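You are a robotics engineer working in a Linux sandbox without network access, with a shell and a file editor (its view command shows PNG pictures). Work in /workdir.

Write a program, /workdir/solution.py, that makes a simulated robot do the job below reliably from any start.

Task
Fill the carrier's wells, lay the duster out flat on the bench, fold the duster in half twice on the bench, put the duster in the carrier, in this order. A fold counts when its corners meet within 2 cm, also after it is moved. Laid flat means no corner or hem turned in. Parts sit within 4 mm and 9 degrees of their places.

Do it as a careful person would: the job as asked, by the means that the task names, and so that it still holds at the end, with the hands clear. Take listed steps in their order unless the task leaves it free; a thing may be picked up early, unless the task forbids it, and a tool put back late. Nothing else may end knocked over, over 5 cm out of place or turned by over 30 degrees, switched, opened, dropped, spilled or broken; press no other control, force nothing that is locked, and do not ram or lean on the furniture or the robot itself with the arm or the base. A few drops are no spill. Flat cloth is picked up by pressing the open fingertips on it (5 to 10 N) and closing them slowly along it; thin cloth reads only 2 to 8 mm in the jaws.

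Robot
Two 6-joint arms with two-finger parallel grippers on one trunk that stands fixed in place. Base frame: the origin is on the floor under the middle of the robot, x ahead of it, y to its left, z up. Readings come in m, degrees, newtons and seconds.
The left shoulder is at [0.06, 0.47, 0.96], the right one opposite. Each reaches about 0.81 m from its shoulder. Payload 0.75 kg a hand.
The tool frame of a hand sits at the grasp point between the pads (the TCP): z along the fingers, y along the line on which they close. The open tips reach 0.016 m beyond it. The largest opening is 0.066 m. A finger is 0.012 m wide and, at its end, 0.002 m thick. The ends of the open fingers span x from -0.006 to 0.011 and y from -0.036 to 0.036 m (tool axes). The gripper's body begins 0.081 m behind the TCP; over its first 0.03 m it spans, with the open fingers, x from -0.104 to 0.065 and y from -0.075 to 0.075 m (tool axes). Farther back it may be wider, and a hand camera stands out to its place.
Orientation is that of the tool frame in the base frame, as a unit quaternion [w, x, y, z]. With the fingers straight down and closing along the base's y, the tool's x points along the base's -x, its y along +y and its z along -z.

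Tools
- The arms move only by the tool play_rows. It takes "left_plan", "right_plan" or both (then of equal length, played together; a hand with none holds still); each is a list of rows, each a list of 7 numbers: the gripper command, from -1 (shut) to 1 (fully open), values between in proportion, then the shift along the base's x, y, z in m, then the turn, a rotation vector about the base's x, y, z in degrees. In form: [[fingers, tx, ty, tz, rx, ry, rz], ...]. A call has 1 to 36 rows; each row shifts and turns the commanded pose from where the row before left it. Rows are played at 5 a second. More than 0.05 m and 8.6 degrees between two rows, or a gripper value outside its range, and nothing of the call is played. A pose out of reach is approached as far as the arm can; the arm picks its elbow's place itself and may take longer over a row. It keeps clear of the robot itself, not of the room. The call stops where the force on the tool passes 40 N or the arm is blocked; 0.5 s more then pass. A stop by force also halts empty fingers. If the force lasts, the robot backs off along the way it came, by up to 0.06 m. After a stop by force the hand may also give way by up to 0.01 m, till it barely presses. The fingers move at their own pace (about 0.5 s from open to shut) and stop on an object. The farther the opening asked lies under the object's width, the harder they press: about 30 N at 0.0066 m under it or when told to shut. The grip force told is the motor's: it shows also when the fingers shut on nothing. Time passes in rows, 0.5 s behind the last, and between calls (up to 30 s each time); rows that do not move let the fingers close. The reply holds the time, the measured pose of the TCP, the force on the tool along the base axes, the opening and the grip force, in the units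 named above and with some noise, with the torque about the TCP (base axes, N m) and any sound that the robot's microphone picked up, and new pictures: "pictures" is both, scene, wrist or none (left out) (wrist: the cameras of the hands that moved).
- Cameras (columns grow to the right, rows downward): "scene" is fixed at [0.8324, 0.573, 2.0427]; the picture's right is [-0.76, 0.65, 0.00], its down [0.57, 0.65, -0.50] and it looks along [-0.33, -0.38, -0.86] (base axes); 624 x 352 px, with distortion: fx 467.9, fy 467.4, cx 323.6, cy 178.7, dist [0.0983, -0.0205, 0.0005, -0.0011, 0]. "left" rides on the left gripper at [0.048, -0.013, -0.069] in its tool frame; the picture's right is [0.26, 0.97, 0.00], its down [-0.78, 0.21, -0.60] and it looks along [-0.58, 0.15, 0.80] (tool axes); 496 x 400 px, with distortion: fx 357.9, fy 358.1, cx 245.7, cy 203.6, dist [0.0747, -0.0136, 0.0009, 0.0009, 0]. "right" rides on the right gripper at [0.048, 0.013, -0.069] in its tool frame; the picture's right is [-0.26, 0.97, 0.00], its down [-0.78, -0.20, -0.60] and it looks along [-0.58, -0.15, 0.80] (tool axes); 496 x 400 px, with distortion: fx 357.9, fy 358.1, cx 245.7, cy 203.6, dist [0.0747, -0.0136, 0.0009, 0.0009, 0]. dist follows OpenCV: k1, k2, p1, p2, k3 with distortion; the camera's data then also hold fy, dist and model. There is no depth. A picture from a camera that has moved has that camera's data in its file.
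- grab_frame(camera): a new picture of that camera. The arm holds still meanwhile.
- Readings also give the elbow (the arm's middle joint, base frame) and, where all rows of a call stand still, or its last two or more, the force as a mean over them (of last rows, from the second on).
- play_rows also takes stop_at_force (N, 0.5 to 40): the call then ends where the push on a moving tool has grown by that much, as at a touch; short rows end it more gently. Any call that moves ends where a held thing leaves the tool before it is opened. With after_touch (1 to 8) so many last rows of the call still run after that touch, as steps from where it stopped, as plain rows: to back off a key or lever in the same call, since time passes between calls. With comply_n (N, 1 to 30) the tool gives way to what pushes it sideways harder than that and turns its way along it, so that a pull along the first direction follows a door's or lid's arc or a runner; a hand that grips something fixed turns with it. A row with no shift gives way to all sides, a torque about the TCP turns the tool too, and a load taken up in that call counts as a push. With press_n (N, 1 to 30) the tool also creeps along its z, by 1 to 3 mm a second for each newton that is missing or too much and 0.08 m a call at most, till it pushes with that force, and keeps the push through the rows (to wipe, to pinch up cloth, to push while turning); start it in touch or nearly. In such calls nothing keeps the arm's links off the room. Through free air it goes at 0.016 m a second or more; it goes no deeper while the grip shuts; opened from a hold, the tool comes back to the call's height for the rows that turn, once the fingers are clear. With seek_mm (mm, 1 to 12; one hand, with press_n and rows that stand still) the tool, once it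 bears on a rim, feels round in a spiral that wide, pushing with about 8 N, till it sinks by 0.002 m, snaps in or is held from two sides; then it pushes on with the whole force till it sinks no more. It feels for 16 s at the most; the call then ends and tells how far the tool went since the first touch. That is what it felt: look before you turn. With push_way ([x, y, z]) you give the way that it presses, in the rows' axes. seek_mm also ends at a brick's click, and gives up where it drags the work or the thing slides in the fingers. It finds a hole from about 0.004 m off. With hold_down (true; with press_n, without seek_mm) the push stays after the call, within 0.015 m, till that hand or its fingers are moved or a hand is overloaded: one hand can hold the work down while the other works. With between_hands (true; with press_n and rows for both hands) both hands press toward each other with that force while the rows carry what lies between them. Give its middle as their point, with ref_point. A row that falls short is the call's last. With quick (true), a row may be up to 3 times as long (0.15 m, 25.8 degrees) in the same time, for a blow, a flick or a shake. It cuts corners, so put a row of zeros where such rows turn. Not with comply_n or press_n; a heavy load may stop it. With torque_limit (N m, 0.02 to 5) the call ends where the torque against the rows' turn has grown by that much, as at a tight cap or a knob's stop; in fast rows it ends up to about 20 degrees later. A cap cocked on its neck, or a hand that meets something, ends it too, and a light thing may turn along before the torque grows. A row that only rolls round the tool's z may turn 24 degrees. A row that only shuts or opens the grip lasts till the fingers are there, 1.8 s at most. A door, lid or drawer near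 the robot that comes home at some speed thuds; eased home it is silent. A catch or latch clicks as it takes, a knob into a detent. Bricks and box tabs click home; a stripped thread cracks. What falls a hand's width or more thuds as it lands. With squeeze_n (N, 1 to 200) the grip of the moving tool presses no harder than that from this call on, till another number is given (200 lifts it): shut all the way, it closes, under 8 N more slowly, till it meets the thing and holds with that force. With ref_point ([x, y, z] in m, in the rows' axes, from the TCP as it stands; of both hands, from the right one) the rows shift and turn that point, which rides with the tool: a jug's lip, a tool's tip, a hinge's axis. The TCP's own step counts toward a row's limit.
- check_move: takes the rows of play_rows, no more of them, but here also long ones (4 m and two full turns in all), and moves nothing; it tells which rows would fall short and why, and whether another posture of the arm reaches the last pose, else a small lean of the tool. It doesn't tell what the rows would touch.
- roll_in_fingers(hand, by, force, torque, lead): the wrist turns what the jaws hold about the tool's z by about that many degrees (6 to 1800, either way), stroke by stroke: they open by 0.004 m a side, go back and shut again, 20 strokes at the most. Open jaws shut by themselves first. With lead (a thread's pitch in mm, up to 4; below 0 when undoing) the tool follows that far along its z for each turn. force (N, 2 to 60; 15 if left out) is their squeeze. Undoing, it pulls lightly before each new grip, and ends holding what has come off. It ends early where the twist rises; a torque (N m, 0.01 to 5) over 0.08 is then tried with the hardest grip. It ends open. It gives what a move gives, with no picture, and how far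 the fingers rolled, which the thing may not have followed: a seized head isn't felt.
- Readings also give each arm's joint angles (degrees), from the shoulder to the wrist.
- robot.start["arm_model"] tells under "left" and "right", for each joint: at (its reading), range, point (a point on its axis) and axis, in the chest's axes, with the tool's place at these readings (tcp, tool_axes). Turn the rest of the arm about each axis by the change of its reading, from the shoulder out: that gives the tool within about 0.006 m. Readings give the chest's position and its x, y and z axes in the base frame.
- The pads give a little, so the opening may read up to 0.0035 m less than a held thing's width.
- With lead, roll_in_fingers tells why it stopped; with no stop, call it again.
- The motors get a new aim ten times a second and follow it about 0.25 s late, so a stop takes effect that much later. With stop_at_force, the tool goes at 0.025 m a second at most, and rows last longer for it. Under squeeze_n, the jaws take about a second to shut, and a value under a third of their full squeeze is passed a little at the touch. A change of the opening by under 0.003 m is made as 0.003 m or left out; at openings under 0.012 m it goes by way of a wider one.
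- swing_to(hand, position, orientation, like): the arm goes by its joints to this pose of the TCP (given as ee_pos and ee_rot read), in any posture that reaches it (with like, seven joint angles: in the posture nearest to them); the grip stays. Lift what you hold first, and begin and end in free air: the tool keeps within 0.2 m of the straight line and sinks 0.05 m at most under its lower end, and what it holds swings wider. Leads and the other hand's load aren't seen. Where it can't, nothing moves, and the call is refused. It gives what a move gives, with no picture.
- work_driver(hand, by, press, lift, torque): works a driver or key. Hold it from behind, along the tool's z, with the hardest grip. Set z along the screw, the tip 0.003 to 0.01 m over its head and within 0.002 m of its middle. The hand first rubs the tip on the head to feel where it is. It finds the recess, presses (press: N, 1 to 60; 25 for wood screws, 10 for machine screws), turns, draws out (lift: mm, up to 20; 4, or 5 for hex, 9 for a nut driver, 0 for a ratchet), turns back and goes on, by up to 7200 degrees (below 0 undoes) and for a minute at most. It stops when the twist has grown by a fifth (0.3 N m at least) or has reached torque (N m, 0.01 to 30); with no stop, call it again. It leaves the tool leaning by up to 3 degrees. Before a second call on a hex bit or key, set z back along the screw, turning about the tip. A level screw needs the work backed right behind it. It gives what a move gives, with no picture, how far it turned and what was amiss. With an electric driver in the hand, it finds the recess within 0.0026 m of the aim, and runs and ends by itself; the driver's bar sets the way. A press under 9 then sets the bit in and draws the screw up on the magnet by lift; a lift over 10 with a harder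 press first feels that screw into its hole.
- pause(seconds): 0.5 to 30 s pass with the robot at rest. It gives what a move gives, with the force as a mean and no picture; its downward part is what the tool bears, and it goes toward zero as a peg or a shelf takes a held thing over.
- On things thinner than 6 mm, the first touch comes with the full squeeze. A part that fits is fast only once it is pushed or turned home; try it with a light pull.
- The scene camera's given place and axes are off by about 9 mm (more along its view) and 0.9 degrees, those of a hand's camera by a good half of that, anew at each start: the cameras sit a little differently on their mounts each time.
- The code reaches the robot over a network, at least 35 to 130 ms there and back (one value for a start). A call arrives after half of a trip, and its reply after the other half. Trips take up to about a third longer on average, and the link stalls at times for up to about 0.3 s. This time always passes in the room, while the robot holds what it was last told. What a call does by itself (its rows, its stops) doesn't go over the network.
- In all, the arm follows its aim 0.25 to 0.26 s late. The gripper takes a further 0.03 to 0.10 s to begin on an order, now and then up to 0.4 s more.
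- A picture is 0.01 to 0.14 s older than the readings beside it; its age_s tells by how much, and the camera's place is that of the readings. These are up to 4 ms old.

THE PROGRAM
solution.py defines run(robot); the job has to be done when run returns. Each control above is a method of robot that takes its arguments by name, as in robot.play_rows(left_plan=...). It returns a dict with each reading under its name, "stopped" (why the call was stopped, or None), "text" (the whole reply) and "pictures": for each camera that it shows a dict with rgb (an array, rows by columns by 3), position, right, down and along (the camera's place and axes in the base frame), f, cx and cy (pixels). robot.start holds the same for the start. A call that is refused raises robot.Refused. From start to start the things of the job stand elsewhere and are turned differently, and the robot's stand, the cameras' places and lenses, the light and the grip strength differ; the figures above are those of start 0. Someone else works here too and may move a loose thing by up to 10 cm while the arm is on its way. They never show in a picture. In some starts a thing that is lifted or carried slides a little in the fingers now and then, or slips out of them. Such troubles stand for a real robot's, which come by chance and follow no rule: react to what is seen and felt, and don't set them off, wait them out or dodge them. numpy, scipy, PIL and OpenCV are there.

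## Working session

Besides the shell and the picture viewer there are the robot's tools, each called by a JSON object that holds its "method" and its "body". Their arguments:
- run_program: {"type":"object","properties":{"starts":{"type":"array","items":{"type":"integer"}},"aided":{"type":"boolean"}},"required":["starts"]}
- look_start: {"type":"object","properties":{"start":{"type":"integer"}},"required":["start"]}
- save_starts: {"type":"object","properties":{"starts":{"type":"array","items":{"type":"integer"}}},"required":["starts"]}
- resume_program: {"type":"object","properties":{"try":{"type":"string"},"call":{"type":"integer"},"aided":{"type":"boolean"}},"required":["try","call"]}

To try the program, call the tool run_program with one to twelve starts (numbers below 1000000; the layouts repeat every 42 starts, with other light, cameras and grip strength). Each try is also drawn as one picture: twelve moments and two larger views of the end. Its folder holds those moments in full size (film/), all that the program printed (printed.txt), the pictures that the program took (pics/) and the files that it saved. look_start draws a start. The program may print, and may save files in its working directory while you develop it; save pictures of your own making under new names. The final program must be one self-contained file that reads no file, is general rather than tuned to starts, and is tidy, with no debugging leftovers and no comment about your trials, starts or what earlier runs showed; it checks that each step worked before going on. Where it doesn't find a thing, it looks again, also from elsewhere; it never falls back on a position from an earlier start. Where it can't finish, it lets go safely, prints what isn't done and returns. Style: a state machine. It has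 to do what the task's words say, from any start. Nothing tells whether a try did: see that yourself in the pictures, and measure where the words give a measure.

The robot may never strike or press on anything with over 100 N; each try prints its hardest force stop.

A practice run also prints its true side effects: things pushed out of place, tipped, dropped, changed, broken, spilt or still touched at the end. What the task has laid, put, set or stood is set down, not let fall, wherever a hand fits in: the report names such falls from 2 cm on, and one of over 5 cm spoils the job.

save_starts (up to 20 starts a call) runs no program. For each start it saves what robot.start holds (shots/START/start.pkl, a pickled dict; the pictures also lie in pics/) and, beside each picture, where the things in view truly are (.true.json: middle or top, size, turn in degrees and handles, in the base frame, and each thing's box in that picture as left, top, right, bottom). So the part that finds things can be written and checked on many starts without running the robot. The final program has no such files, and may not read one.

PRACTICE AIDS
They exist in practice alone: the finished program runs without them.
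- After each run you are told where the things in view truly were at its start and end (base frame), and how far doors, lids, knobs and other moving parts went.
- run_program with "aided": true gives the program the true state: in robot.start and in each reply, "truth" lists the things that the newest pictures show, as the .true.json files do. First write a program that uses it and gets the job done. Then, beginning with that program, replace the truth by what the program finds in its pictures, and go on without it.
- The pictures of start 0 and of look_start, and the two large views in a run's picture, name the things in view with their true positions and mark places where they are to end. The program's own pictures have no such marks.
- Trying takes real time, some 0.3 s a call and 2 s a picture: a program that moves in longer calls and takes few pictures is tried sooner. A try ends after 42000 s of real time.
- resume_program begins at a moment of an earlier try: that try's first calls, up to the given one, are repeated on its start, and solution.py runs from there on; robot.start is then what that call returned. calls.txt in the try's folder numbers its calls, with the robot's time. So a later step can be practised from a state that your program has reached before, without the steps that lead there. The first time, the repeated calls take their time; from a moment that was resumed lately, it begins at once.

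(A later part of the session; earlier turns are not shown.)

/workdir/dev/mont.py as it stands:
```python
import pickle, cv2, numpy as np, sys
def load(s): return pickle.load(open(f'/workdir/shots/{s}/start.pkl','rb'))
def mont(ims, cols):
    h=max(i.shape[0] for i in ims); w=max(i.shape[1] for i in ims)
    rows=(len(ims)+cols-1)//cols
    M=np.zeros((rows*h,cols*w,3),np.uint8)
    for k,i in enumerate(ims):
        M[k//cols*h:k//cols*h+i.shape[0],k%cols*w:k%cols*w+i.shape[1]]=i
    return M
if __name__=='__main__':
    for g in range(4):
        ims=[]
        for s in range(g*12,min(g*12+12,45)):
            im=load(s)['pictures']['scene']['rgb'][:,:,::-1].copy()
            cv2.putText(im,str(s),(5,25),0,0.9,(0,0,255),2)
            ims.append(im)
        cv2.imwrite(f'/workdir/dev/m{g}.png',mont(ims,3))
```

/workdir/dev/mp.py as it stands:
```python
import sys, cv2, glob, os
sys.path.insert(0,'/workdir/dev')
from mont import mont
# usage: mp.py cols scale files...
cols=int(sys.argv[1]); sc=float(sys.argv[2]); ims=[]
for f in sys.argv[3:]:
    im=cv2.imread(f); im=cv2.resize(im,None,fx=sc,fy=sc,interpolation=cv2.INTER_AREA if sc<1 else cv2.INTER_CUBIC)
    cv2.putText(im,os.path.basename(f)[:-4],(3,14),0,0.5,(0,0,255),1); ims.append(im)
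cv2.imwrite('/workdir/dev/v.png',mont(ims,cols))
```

View /workdir/dev/v2.png

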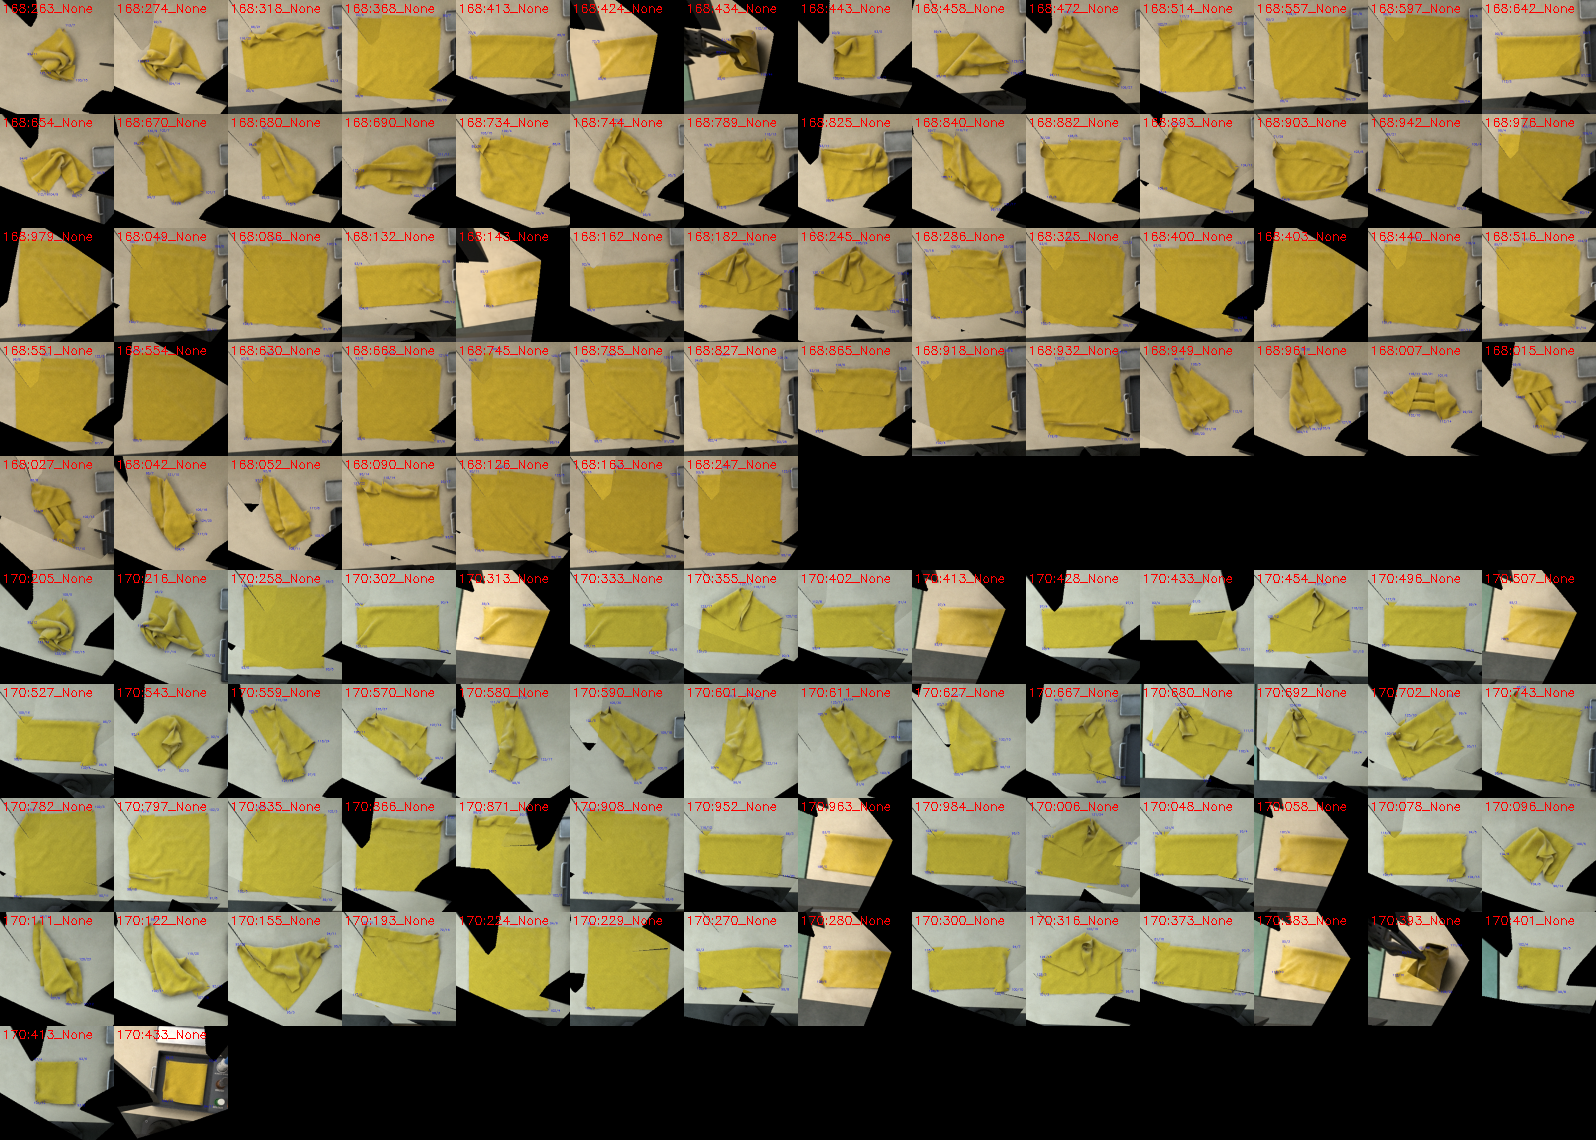

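```bash
cd /workdir/dev; R=../runs/229_start169/pics; python3 mp.py 6 0.54 $(for n in 155 162 164 173 178 180 182 185 191 195 202 205 208 213 218 228 230 258 300 532 534 536; do echo $R/${n}_right.png; done); cp v.png v2.png; python3 mp.py 10 0.32 $(ls ../runs/229_start168/pics/*_[lr]*t.png | awk -F/ '{n=$NF+0} (n>1340 && n<1392) || (n>1455 && n<1508) {print}' | sort -V)
```

```text
(no output)
```

View /workdir/dev/v2.png

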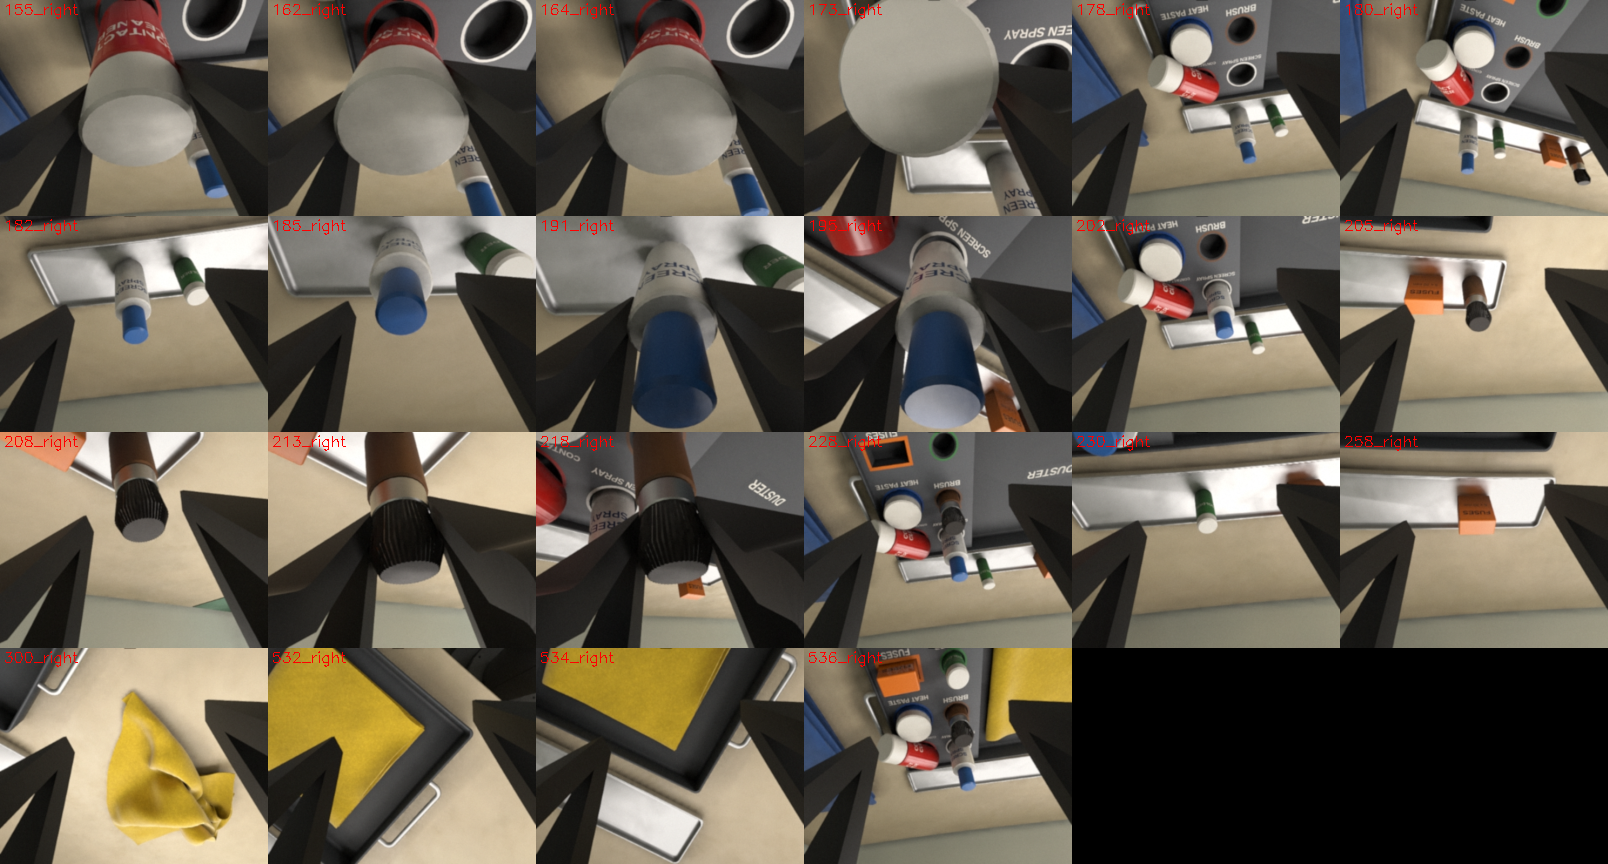

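View /workdir/dev/v.png

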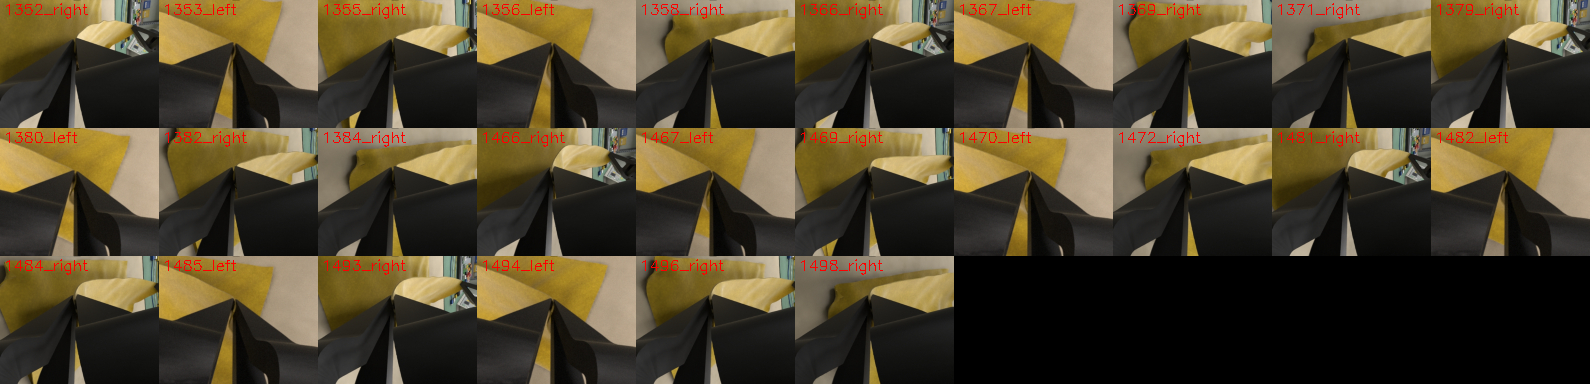

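```bash
cd /workdir/dev; cat b_sight.py; sed -n '/^def rise/,$p' c_parts.py
```

```text
from a_core import *


# ---------------------------------------------------------------- seeing the parts

COLOURS = {     # hue and its spread (degrees), range of the saturation, range of the brightness
    "white": (43, 6, (0.0, 0.12), (85, 280)),
    "steel": (32, 8, (0.05, 0.35), (58, 190)),
    "black": (28, 6, (0.0, 0.16), (15, 70)),
    "red": (4.5, 3, (0.38, 2.0), (30, 170)),
    "green": (114, 8, (0.2, 1.0), (30, 150)),
    "blue": (216, 2, (0.4, 1.3), (52, 190)),
    "navy": (222, 2, (0.22, 1.2), (28, 90)),
    "orange": (21.5, 2, (0.48, 1.4), (42, 220)),
    "brown": (23, 2, (0.29, 0.66), (26, 88)),
}


def colour_traits(view):
    """Each pixel's tint, as a complex number (angle: hue, size: saturation), and its brightness."""
    rgb = blur(view.rgb, 0.8) + 12
    brightness = rgb.mean(2)
    return rgb @ np.complex64(np.exp(2j * np.pi * np.arange(3) / 3)) / brightness, brightness


def colour_maps(view):
    """For each colour, how well each pixel matches it (0 to 1)."""
    tint, brightness = colour_traits(view)
    maps = {}
    for name, (hue, spread, saturations, brightnesses) in COLOURS.items():
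        own = tint * np.complex64(np.exp(-1j * np.radians(hue)))
        nearest = np.clip(own.real, *saturations)
        misfit = ((own.imag / (0.035 + np.float32(np.radians(spread)) * nearest)) ** 2
                  + ((own.real - nearest) / (0.03 + 0.08 * nearest)) ** 2
                  + ((brightness / np.clip(brightness, *brightnesses) - 1) / 0.2) ** 2)
        maps[name] = 1 / (1 + misfit ** 2 / 4)
    return maps


def turned(*profile):
    """Corner points of a round piece, from (height, radius) pairs in mm."""
    angles = np.arange(32) * np.pi / 16
    return np.vstack([np.c_[r * np.cos(angles), r * np.sin(angles), np.full(32, z)] for z, r in profile]) / 1000


class Part:
    """A thing for one of the wells. Its frame sits in the middle of its foot, z along its height."""

    def __init__(self, name, colour, hold, pieces):
        self.name, self.colour, self.hold, self.pieces = name, colour, hold, pieces
        self.points = np.vstack(list(pieces.values()))
        self.height, self.radius = self.points[:, 2].max(), length(self.points[:, :2]).max()
        self.round = not WELLS[name][1][1]
        self.frame, self.fallen = None, False       # as it was last seen
        self.handled = False

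    @property
    def middle(self):
        return apply(self.frame, UP * self.height / 2)

    def sunk(self):
        """What shows of it over the deck when it stands in its well."""
        return Part(self.name, self.colour, self.hold, {
            colour: np.maximum(points, [-1, -1, DECK - FLOOR]) for colour, points in self.pieces.items()})

    def poses(self, fallen):
        """The ways in which it may stand or, after a fall, lie or lean, as rotations."""
        upright = [np.eye(3)] if self.round else [spin(yaw) for yaw in range(-90, 90, 15)]
        if not fallen:
            return upright
        return upright + [spin(yaw) @ turn(axis * np.radians(tilt)) for axis in np.eye(3)[self.round:2]
                          for tilt, step in ((30, 40), (60, 24), (90, 15)) for yaw in range(0, 360, step)]

    def drawn(self, view, frame):
        """For each colour: points of its outline (part frame), their pixels, outward normals, and pixels inside."""
        eye, nearer, result = apply(inverse(frame), view.eye), [], {}

        def free(pixels, margin):
            beyond = [((pixels[:, None] - corners) * normals).sum(2).max(1) for corners, normals in nearer]
            return np.min(beyond + [np.full(len(pixels), np.inf)], 0) > margin
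        for colour, points in sorted(self.pieces.items(), key=lambda piece: max(
                piece[1][:, 2].min() - eye[2], eye[2] - piece[1][:, 2].max())):
            pixels = view.pixels(apply(frame, points))
            hull = cv2.convexHull(np.float32(pixels), returnPoints=False).ravel()
            ring = np.r_[hull, hull[0]]
            sides = np.diff(pixels[ring], axis=0)
            normals, along = unit(sides)[:, ::-1] * [1, -1], np.r_[0, np.cumsum(length(sides))]
            stops = (np.arange(60) + 0.5) / 60 * along[-1]
            rim = np.stack([np.interp(stops, along, column) for column in points[ring].T], -1)
            seen, middle = view.pixels(apply(frame, rim)), pixels[hull].mean(0)
            inner = np.vstack([middle + (seen[k % 2::2] - middle) * share for k, share in enumerate((0.92, 0.82, 0.65, 0.35))])
            keep = free(seen, 2.0)
            result[colour] = rim[keep], seen[keep], normals[np.searchsorted(along, stops) - 1][keep], inner[free(inner, 0.7)]
            nearer.append((pixels[hull], normals))
        return result

    def likeness(self, view, maps, frame, shifts=np.zeros((1, 2)), apart=0.8):
        """How well the picture shows the part in this pose (up to 1), for some shifts in pixels.

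        apart: how much it counts against the pose that the colours go on outside the outline."""
        reach = 0.003 * view.focal[0] / length(view.eye - apply(frame, UP * self.height / 2))
        total, weights = 0.0, 0.0
        for colour, (_, rim, normals, inner) in self.drawn(view, frame).items():
            if len(inner) < 5 or len(rim) < 5:
                continue
            means = []
            for pixels, unknown in ((inner, 0.3), (rim + reach * normals, 0.1)):
                pixels = pixels[None] + shifts[:, None]
                means.append(np.where(view.sees(pixels), sample(maps[colour], pixels), unknown).mean(1))
            main = colour == self.colour
            total = total + (1 + main) * np.log(np.maximum(means[0] - apart * (1.0 if main else 0.15) * means[1], 0.02))
            weights += 1 + main
        return np.exp(total / weights) if weights > 1 else np.zeros(len(shifts))

    def fit(self, view, maps, frame, freedom, spans=(0.005, 0.003, 0.0015)):
        """Pull the outline onto the picture's edges. freedom maps unit errors to a step of nudged()."""
        tones = np.sqrt(blur(view.rgb, 0.7) + 8)
        pivot = pose(position=UP * self.hold)
        scale = view.focal[0] / length(view.eye - apply(frame, UP * self.height / 2))

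        def moved(unknowns):
            return nudged(frame @ pivot, freedom @ unknowns) @ inverse(pivot)
        unknowns, share = np.zeros(freedom.shape[1]), 0.0
        for span in np.maximum(np.array(spans) * scale, 2.0):
            marks, normals, found, count = [], [], [], 0
            offsets = np.arange(-span - 1.5, span + 1.6, 0.5)
            for colour, (points, pixels, outward, _) in self.drawn(view, moved(unknowns)).items():
                lines = pixels[:, None] + offsets[None, :, None] * outward[:, None]
                values = np.stack([sample(tones[..., k], lines) for k in range(3)], -1)
                inside = sample(maps[colour], lines)
                scores = length(values[:, 6:] - values[:, :-6]) * (0.15 + inside[:, :-6]) * (1.5 - inside[:, 6:])
                index, height = peaks(scores)
                good = view.sees(lines).all(1) & (height > 0.35)
                marks.append(points[good])
                normals.append(outward[good])
                found.append((pixels + (index * 0.5 - span)[:, None] * outward)[good])
                count += view.sees(lines).all(1).sum()
            marks, normals, found = np.vstack(marks), np.vstack(normals), np.vstack(found)
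            if len(marks) < 12:
                return frame, 0.0

            def errors(trial):
                return ((view.pixels(apply(moved(trial), marks)) - found) * normals).sum(1)
            unknowns = least_squares(lambda trial: np.r_[soften(errors(trial), span / 3) / 1.5, trial], unknowns, method="lm").x
            share = (abs(errors(unknowns)) < max(1.3, 0.0008 * scale)).sum() / count
        return moved(unknowns), share

    def freedom(self, fallen):
        """How far a fit may turn and shift it."""
        if fallen:
            return np.diag([0.15, 0.15, 0.3, 0.02, 0.02, 0.015])
        return np.diag([0.004, 0.004, 0.0 if self.round else 0.3, 0.02, 0.02, 0.002])

    def search(self, view, maps, fallen=False):
        """Its likeliest pose in a view and the likeness: standing on the bench or the tray, or in any pose."""
        patches, _ = ndimage.label(ndimage.binary_opening(ndimage.binary_closing(
            (maps[self.colour] > 0.5) & view.clear, iterations=2), iterations=2))
        sizes = np.bincount(patches.ravel(), minlength=2)[1:]
        heart, seeds, trials = self.pieces[self.colour].mean(0), [], []
        for patch in [k + 1 for k in np.argsort(-sizes)[:4] if sizes[k] > 40]:
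            pixel = np.argwhere(patches == patch).mean(0)[::-1]
            for rotation in self.poses(fallen):
                level = BENCH + (0.012 if fallen else FLOOR) - ((self.points - heart) @ rotation[2]).min()
                middle = view.on_level(pixel, level)[0]
                if 0.1 < length(middle - view.eye) < 0.6:
                    shown = self.drawn(view, holding(rotation, middle, heart))[self.colour][3]
                    if len(shown):
                        seeds.append((rotation, view.on_level(2 * pixel - shown.mean(0), level)[0]))
        if self.frame is not None and fallen == self.fallen:
            seeds.append((self.frame[:3, :3], apply(self.frame, heart)))
        for rotation, middle in seeds:
            shifts = (np.argwhere(np.ones((7, 7))) - 3) * 0.0035 * view.focal[0] / length(middle - view.eye)
            scores = self.likeness(view, maps, holding(rotation, middle, heart), shifts)
            middle = view.on_level(view.pixels(middle) + shifts[scores.argmax()], middle[2])[0]
            trials.append((scores.max(), holding(rotation, middle, heart)))
        best = None, 0.0
        for score, frame in sorted(trials, key=lambda trial: -trial[0])[:14 if fallen else 6]:
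            if score > max(0.3, best[1] - 0.1):
                for _ in range(1 + fallen):
                    frame, share = self.fit(view, maps, frame, self.freedom(fallen))
                points = apply(frame, self.points)
                score = self.likeness(view, maps, frame)[0] * share * view.sees(view.pixels(points)).mean()
                if score > best[1] and -0.01 < points[:, 2].min() - BENCH < 0.045:
                    best = frame, score
        return best

    def find(self, view, maps, beat, thorough=True):
        """Take over its pose from this view if it shows there better than `beat`. Returns the best likeness."""
        frame, score = self.search(view, maps)
        fallen = False
        unmoved = frame is not None and self.frame is not None and length(gap(frame, self.frame)[3:]) < 0.01
        if thorough and not (unmoved and score > 0.6):
            other, other_score = self.search(view, maps, fallen=True)
            if other_score > score + 0.08:
                frame, score, fallen = self.right_way_up(view, other), other_score, True
        if score > beat:
            sight = view.eye - apply(frame, UP * self.height / 2)
            sunken = max(0.0, BENCH + FLOOR - apply(frame, self.points)[:, 2].min()) * fallen
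            self.frame, self.fallen = shifted(frame, sight / sight[2] * sunken), fallen
        return max(score, beat)

    def right_way_up(self, view, frame):
        """A lying box has the same outline either way round; its bold lettering is nearer its top."""
        if self.round or frame[2, 2] > 0.7:
            return frame
        face = self.points[:, 0].max() * np.sign(apply(inverse(frame), view.eye)[0])
        upper, lower = (np.mean([sample(view.rgb[..., 0], view.pixels(apply(frame, [
            (face, y, z + dz) for y in np.linspace(-0.015, 0.015, 30)]))).std() for dz in (-0.003, 0, 0.003)])
            for z in (0.034, 0.018))
        return frame if upper >= lower else frame @ pose(np.diag([1.0, -1, -1]), UP * self.height)


def make_parts():
    box = np.array([[x, y, z] for x in (-0.0107, 0.0107) for y in (-0.021, 0.021) for z in (0, 0.052)])
    return [
        Part("heat paste", "navy", 0.047, {
            "navy": turned((0, 23), (1.2, 24), (33, 24)), "white": turned((33, 24), (45, 24), (46, 23))}),
        Part("contact cleaner", "red", 0.078, {
            "red": turned((0, 19.7), (1, 20.5), (71, 20.5)), "white": turned((71, 20.5), (93.7, 20.5), (95, 19.2))}),
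        Part("screen spray", "blue", 0.068, {
            "white": turned((0, 16), (1.5, 17.5), (73.5, 17.5), (75, 16)),
            "blue": turned((75, 10.8), (104, 10.8), (105, 9.7))}),
        Part("dusting brush", "brown", 0.052, {
            "brown": turned((0, 13), (1, 14), (43, 14)), "steel": turned((43, 13), (54, 13)),
            "black": turned((54, 12), (72, 14.5), (80, 11.4))}),
        Part("solder dispenser", "green", 0.054, {
            "green": turned((0, 10.7), (1, 11.5), (51, 11.5)), "white": turned((51, 11.5), (60.8, 11.5), (62, 10.3))}),
        Part("fuse pack", "orange", 0.049, {"orange": box}),
    ]
def rise(rig, arm):
    """Take the hand up out from among the parts."""
    if apply(arm.tool, hand_points(arm.width))[:, 2].min() < OVER_PARTS - 0.01:
        rig.move({arm: [backed(arm.tool, 0.05), hovering(arm.tool)]}, speed=0.1)


def look_down(rig, arm, point, distance, yaw=0.0):
    """A view of a point from above the parts, and its colours. yaw: from the arm's own direction."""
    rise(rig, arm)
    tool = viewpoint(arm, point, distance, yaw, 12, floor=OVER_PARTS + 0.02, spot=(0.0, -0.18))
    rig.move({arm: tool}, speed=0.2, grips={arm: 1})
    view = rig.look(arm)
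    return view, colour_maps(view)


def hide_ring(view, carrier, part):
    """Leave out of the view the ring round the part's well, which has the part's colour."""
    ring = apply(carrier, well_ring(part.name)[0])
    pixels, width = view.pixels(ring), int(0.006 * view.focal[0] / length(view.eye - ring[0]))
    if view.sees(pixels).any():
        line = cv2.polylines(np.zeros(view.clear.shape, np.uint8), [cv2.convexHull(np.int32(np.rint(pixels)))], True, 1, width)
        view.clear = view.clear & (line == 0)


def let_go(rig):
    """Lower a part that is still held until it touches down, and open the fingers."""
    arm = rig.right
    if arm.grip == -1 and arm.width > 0.012:
        rig.move({arm: shifted(arm.tool, UP * (BENCH - arm.tip[2]))}, speed=0.025, stop_at_force=8)
        rig.set_grip(arm, arm.width + 0.012)


def grasp(rig, arm, part, hold):
    """Go in, make sure that the part is still there, shut the fingers on it and lift it a little."""
    tool, width = part.frame @ hold, width_in(part, hold)
    rig.move({arm: [hovering(tool), backed(tool, 0.065)]}, grips={arm: order(width + SPARE)})
    rig.move({arm: backed(tool, 0.04)}, speed=0.08)
    view = rig.look(arm)
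    frame, share = part.fit(view, colour_maps(view), part.frame, part.freedom(part.fallen) * [1, 1, 1, 1, 1, 2])
    print('   near %.2f' % share, (frame[:3, 3] - part.frame[:3, 3]) * 1e3)  # DEV
    if share < 0.55:
        raise Setback(f"the {part.name} is no longer where it was seen")
    tool = frame @ hold
    stop = rig.move({arm: [backed(tool, 0.03), backed(tool, 0.012)]}, speed=0.06) or rig.move({arm: tool}, speed=0.04)
    if stop or length(gap(arm.tool, tool)[3:]) > 0.008:
        raise Setback(f"the hand did not get to the {part.name}")
    rig.settle({arm: tool}, 0.002, 2)
    rig.set_grip(arm, 0, squeeze_n=20 if part.round else 14)
    if abs(arm.width - width) > 0.007:
        rig.set_grip(arm, width + SPARE)
        raise Setback(f"the fingers missed the {part.name}")
    rig.move({arm: shifted(arm.tool, UP * 0.02)}, speed=0.06)
    still_held(arm, part)


def still_held(arm, part):
    if arm.width < 0.012:
        raise Setback(f"the {part.name} slipped out of the fingers")


def in_fingers(rig, arm, part, held):
    """Where the part now sits in the tool frame."""
    view, tool = rig.look(arm), arm.tool
    still_held(arm, part)
    maps, freedom = colour_maps(view), np.zeros((6, 6))
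    freedom[:3, :3], freedom[3:, 3:] = tool[:3, :3] * [0.03, 0.15, 0.03], tool[:3, :3] * [0.006, 0.0007, 0.008]
    best = part.fit(view, maps, tool @ held, freedom)
    if best[1] < 0.8:
        slid = [tool @ pose(turn([0, np.radians(pitch), 0]), (x, 0, z)) @ held
                for pitch in range(-30, 31, 10) for x in (-0.008, 0, 0.008) for z in (-0.008, 0, 0.008, 0.016)]
        slid.sort(key=lambda frame: -part.likeness(view, maps, frame)[0])
        best = max([best] + [part.fit(view, maps, frame, freedom) for frame in slid[:6]], key=lambda fit: fit[1])
    print('   in hand %.2f' % best[1], (gap(held, inverse(tool) @ best[0]) * np.repeat([57.3, 1e3], 3)).round(1), arm.width)  # DEV
    return inverse(tool) @ best[0] if best[1] > 0.5 else held


def set_down(rig, arm, part, held, goal):
    """Lower the part until its foot bears on the floor at the goal, and let it go there."""
    for attempt in range(3):
        over = shifted(goal @ inverse(held), UP * (DECK + 0.001))
        if rig.move({arm: [shifted(over, UP * 0.005), over]}, speed=0.04) or length(gap(arm.tool, over)[3:]) > 0.012:
            break
        rig.settle({arm: over}, 0.001, 3)
        still_held(arm, part)
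        rig.move({arm: shifted(over, -UP * 0.016)}, speed=0.025, stop_at_force=9)
        sought = False      # on a rim the part may turn in the fingers
        for press in range(3):
            still_held(arm, part)
            height = (arm.tool @ held)[2, 3] - goal[2, 3]
            if height > 0.015 and attempt + press > 1:
                sought = True
                rig.play({arm: [None] * 8}, press_n=6, push_way=[0, 0, -1], seek_mm=5)
            elif height > 0.003 or not press:
                rig.play({arm: [None] * 7}, press_n=4 + press, push_way=[0, 0, -1])
        print('   down', ((arm.tool @ held)[:3, 3] - goal[:3, 3]) * 1e3)  # DEV
        if sought or abs((arm.tool @ held)[2, 3] - goal[2, 3]) > 0.005 or arm.width < 0.012:
            held = in_fingers(rig, arm, part, held)
        if (arm.tool @ held)[2, 3] - goal[2, 3] < 0.007 and (arm.tool @ held)[:3, 2] @ goal[:3, 2] > 0.95:
            rig.set_grip(arm, width_in(part, inverse(held)) + SPARE / 2)
            return True
        rig.move({arm: shifted(arm.tool, UP * 0.012)}, speed=0.04)
        held = in_fingers(rig, arm, part, held)
    return False


def sticks_out(part, view, maps, well):
    """Whether the part's colour goes on beyond its outline in the well, and beyond the ring of that colour."""
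    points = part.sunk().points
    bulky = Part(part.name, part.colour, part.hold, {part.colour: points + 0.007 * np.sign(points - points.mean(0))})
    return (sample(maps[part.colour], bulky.drawn(view, well)[part.colour][1]) > 0.5).mean() > 0.09


def seated(part, view, maps, well):
    """Whether the view shows the part standing in this well, rather than on its rim or leaning out of it."""
    if len(part.pieces) == 1 and sticks_out(part, view, maps, well):
        return False
    scores = []
    for shown, frame in ((part.sunk(), well), (part, shifted(well, UP * (DECK - FLOOR)))):
        frame, share = shown.fit(view, maps, frame, np.diag([0.02, 0.02, 0.03, 0.002, 0.002, 0.001]))
        scores.append(share * shown.likeness(view, maps, frame, apart=0)[0])
        if length((apply(frame, UP * part.height) - well[:3, 3])[:2]) > 0.008:
            scores[-1] = 0.0
    print('   seated', np.round(scores, 2))  # DEV
    return scores[0] > max(0.3, scores[1] - 0.05)


def follow_carrier(calibration, view):
    """Keep track of the carrier, should it have been pushed. Returns whether its rings were seen."""
    carrier = calibration.carrier
    middle = apply(carrier, WELLS_MIDDLE)
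    camera, _, agreeing = fit_rings(view, carrier, (0.005, 0.003, 0.0015), (0.015, 0.005))
    if agreeing < 60:
        seeming, _ = search_carrier(view, middle - 0.2, middle + 0.2, bearing(carrier[:3, 0]) + np.arange(-32, 33, 4))
        camera, _, agreeing = fit_rings(view, seeming, trust=(0.03, 0.01))
        if agreeing < 70:
            print('   rings lost', agreeing)  # DEV
            return False
    seeming = view.pose @ inverse(camera)
    found = view.on_level(view.pixels(apply(seeming, WELLS_MIDDLE)), BENCH + DECK)[0]
    print('   rings', agreeing, (found - middle) * 1e3, '%.1f' % (bearing(seeming[:3, 0]) - bearing(carrier[:3, 0])))  # DEV
    if length(found - middle) > 0.0025 or abs(wrap(bearing(seeming[:3, 0]) - bearing(carrier[:3, 0]))) > 2:
        carrier = holding(spin(bearing(seeming[:3, 0])), found, WELLS_MIDDLE)
        calibration.place = np.array([*carrier[:2, 3], np.radians(bearing(carrier[:3, 0]))])
    return True
```

```bash
cd /workdir/runs/229_start169; ls; sed -n 128,158p calls.txt | cut -c1-200
```

```text
calls.txt
film
film.png
pics
printed.txt
solution.py
128 225.2 s play_rows
129 227.1 s play_rows
130 229.1 s play_rows
131 245.8 s play_rows
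132 246.6 s play_rows
133 247.8 s play_rows
134 248.6 s play_rows
135 249.8 s play_rows
136 250.8 s play_rows
137 251.8 s play_rows
138 253.6 s play_rows
139 255.5 s play_rows
140 272.3 s play_rows
141 283.2 s play_rows
142 284.0 s play_rows
143 285.6 s play_rows
144 287.2 s play_rows
145 288.6 s play_rows
146 289.4 s play_rows
147 291.2 s play_rows
148 292.0 s play_rows
149 293.7 s play_rows
150 294.4 s play_rows
151 296.1 s play_rows
152 297.1 s play_rows
153 297.9 s play_rows
154 299.1 s play_rows
155 300.1 s play_rows
156 301.9 s play_rows
157 302.8 s play_rows
158 303.6 s play_rows
```

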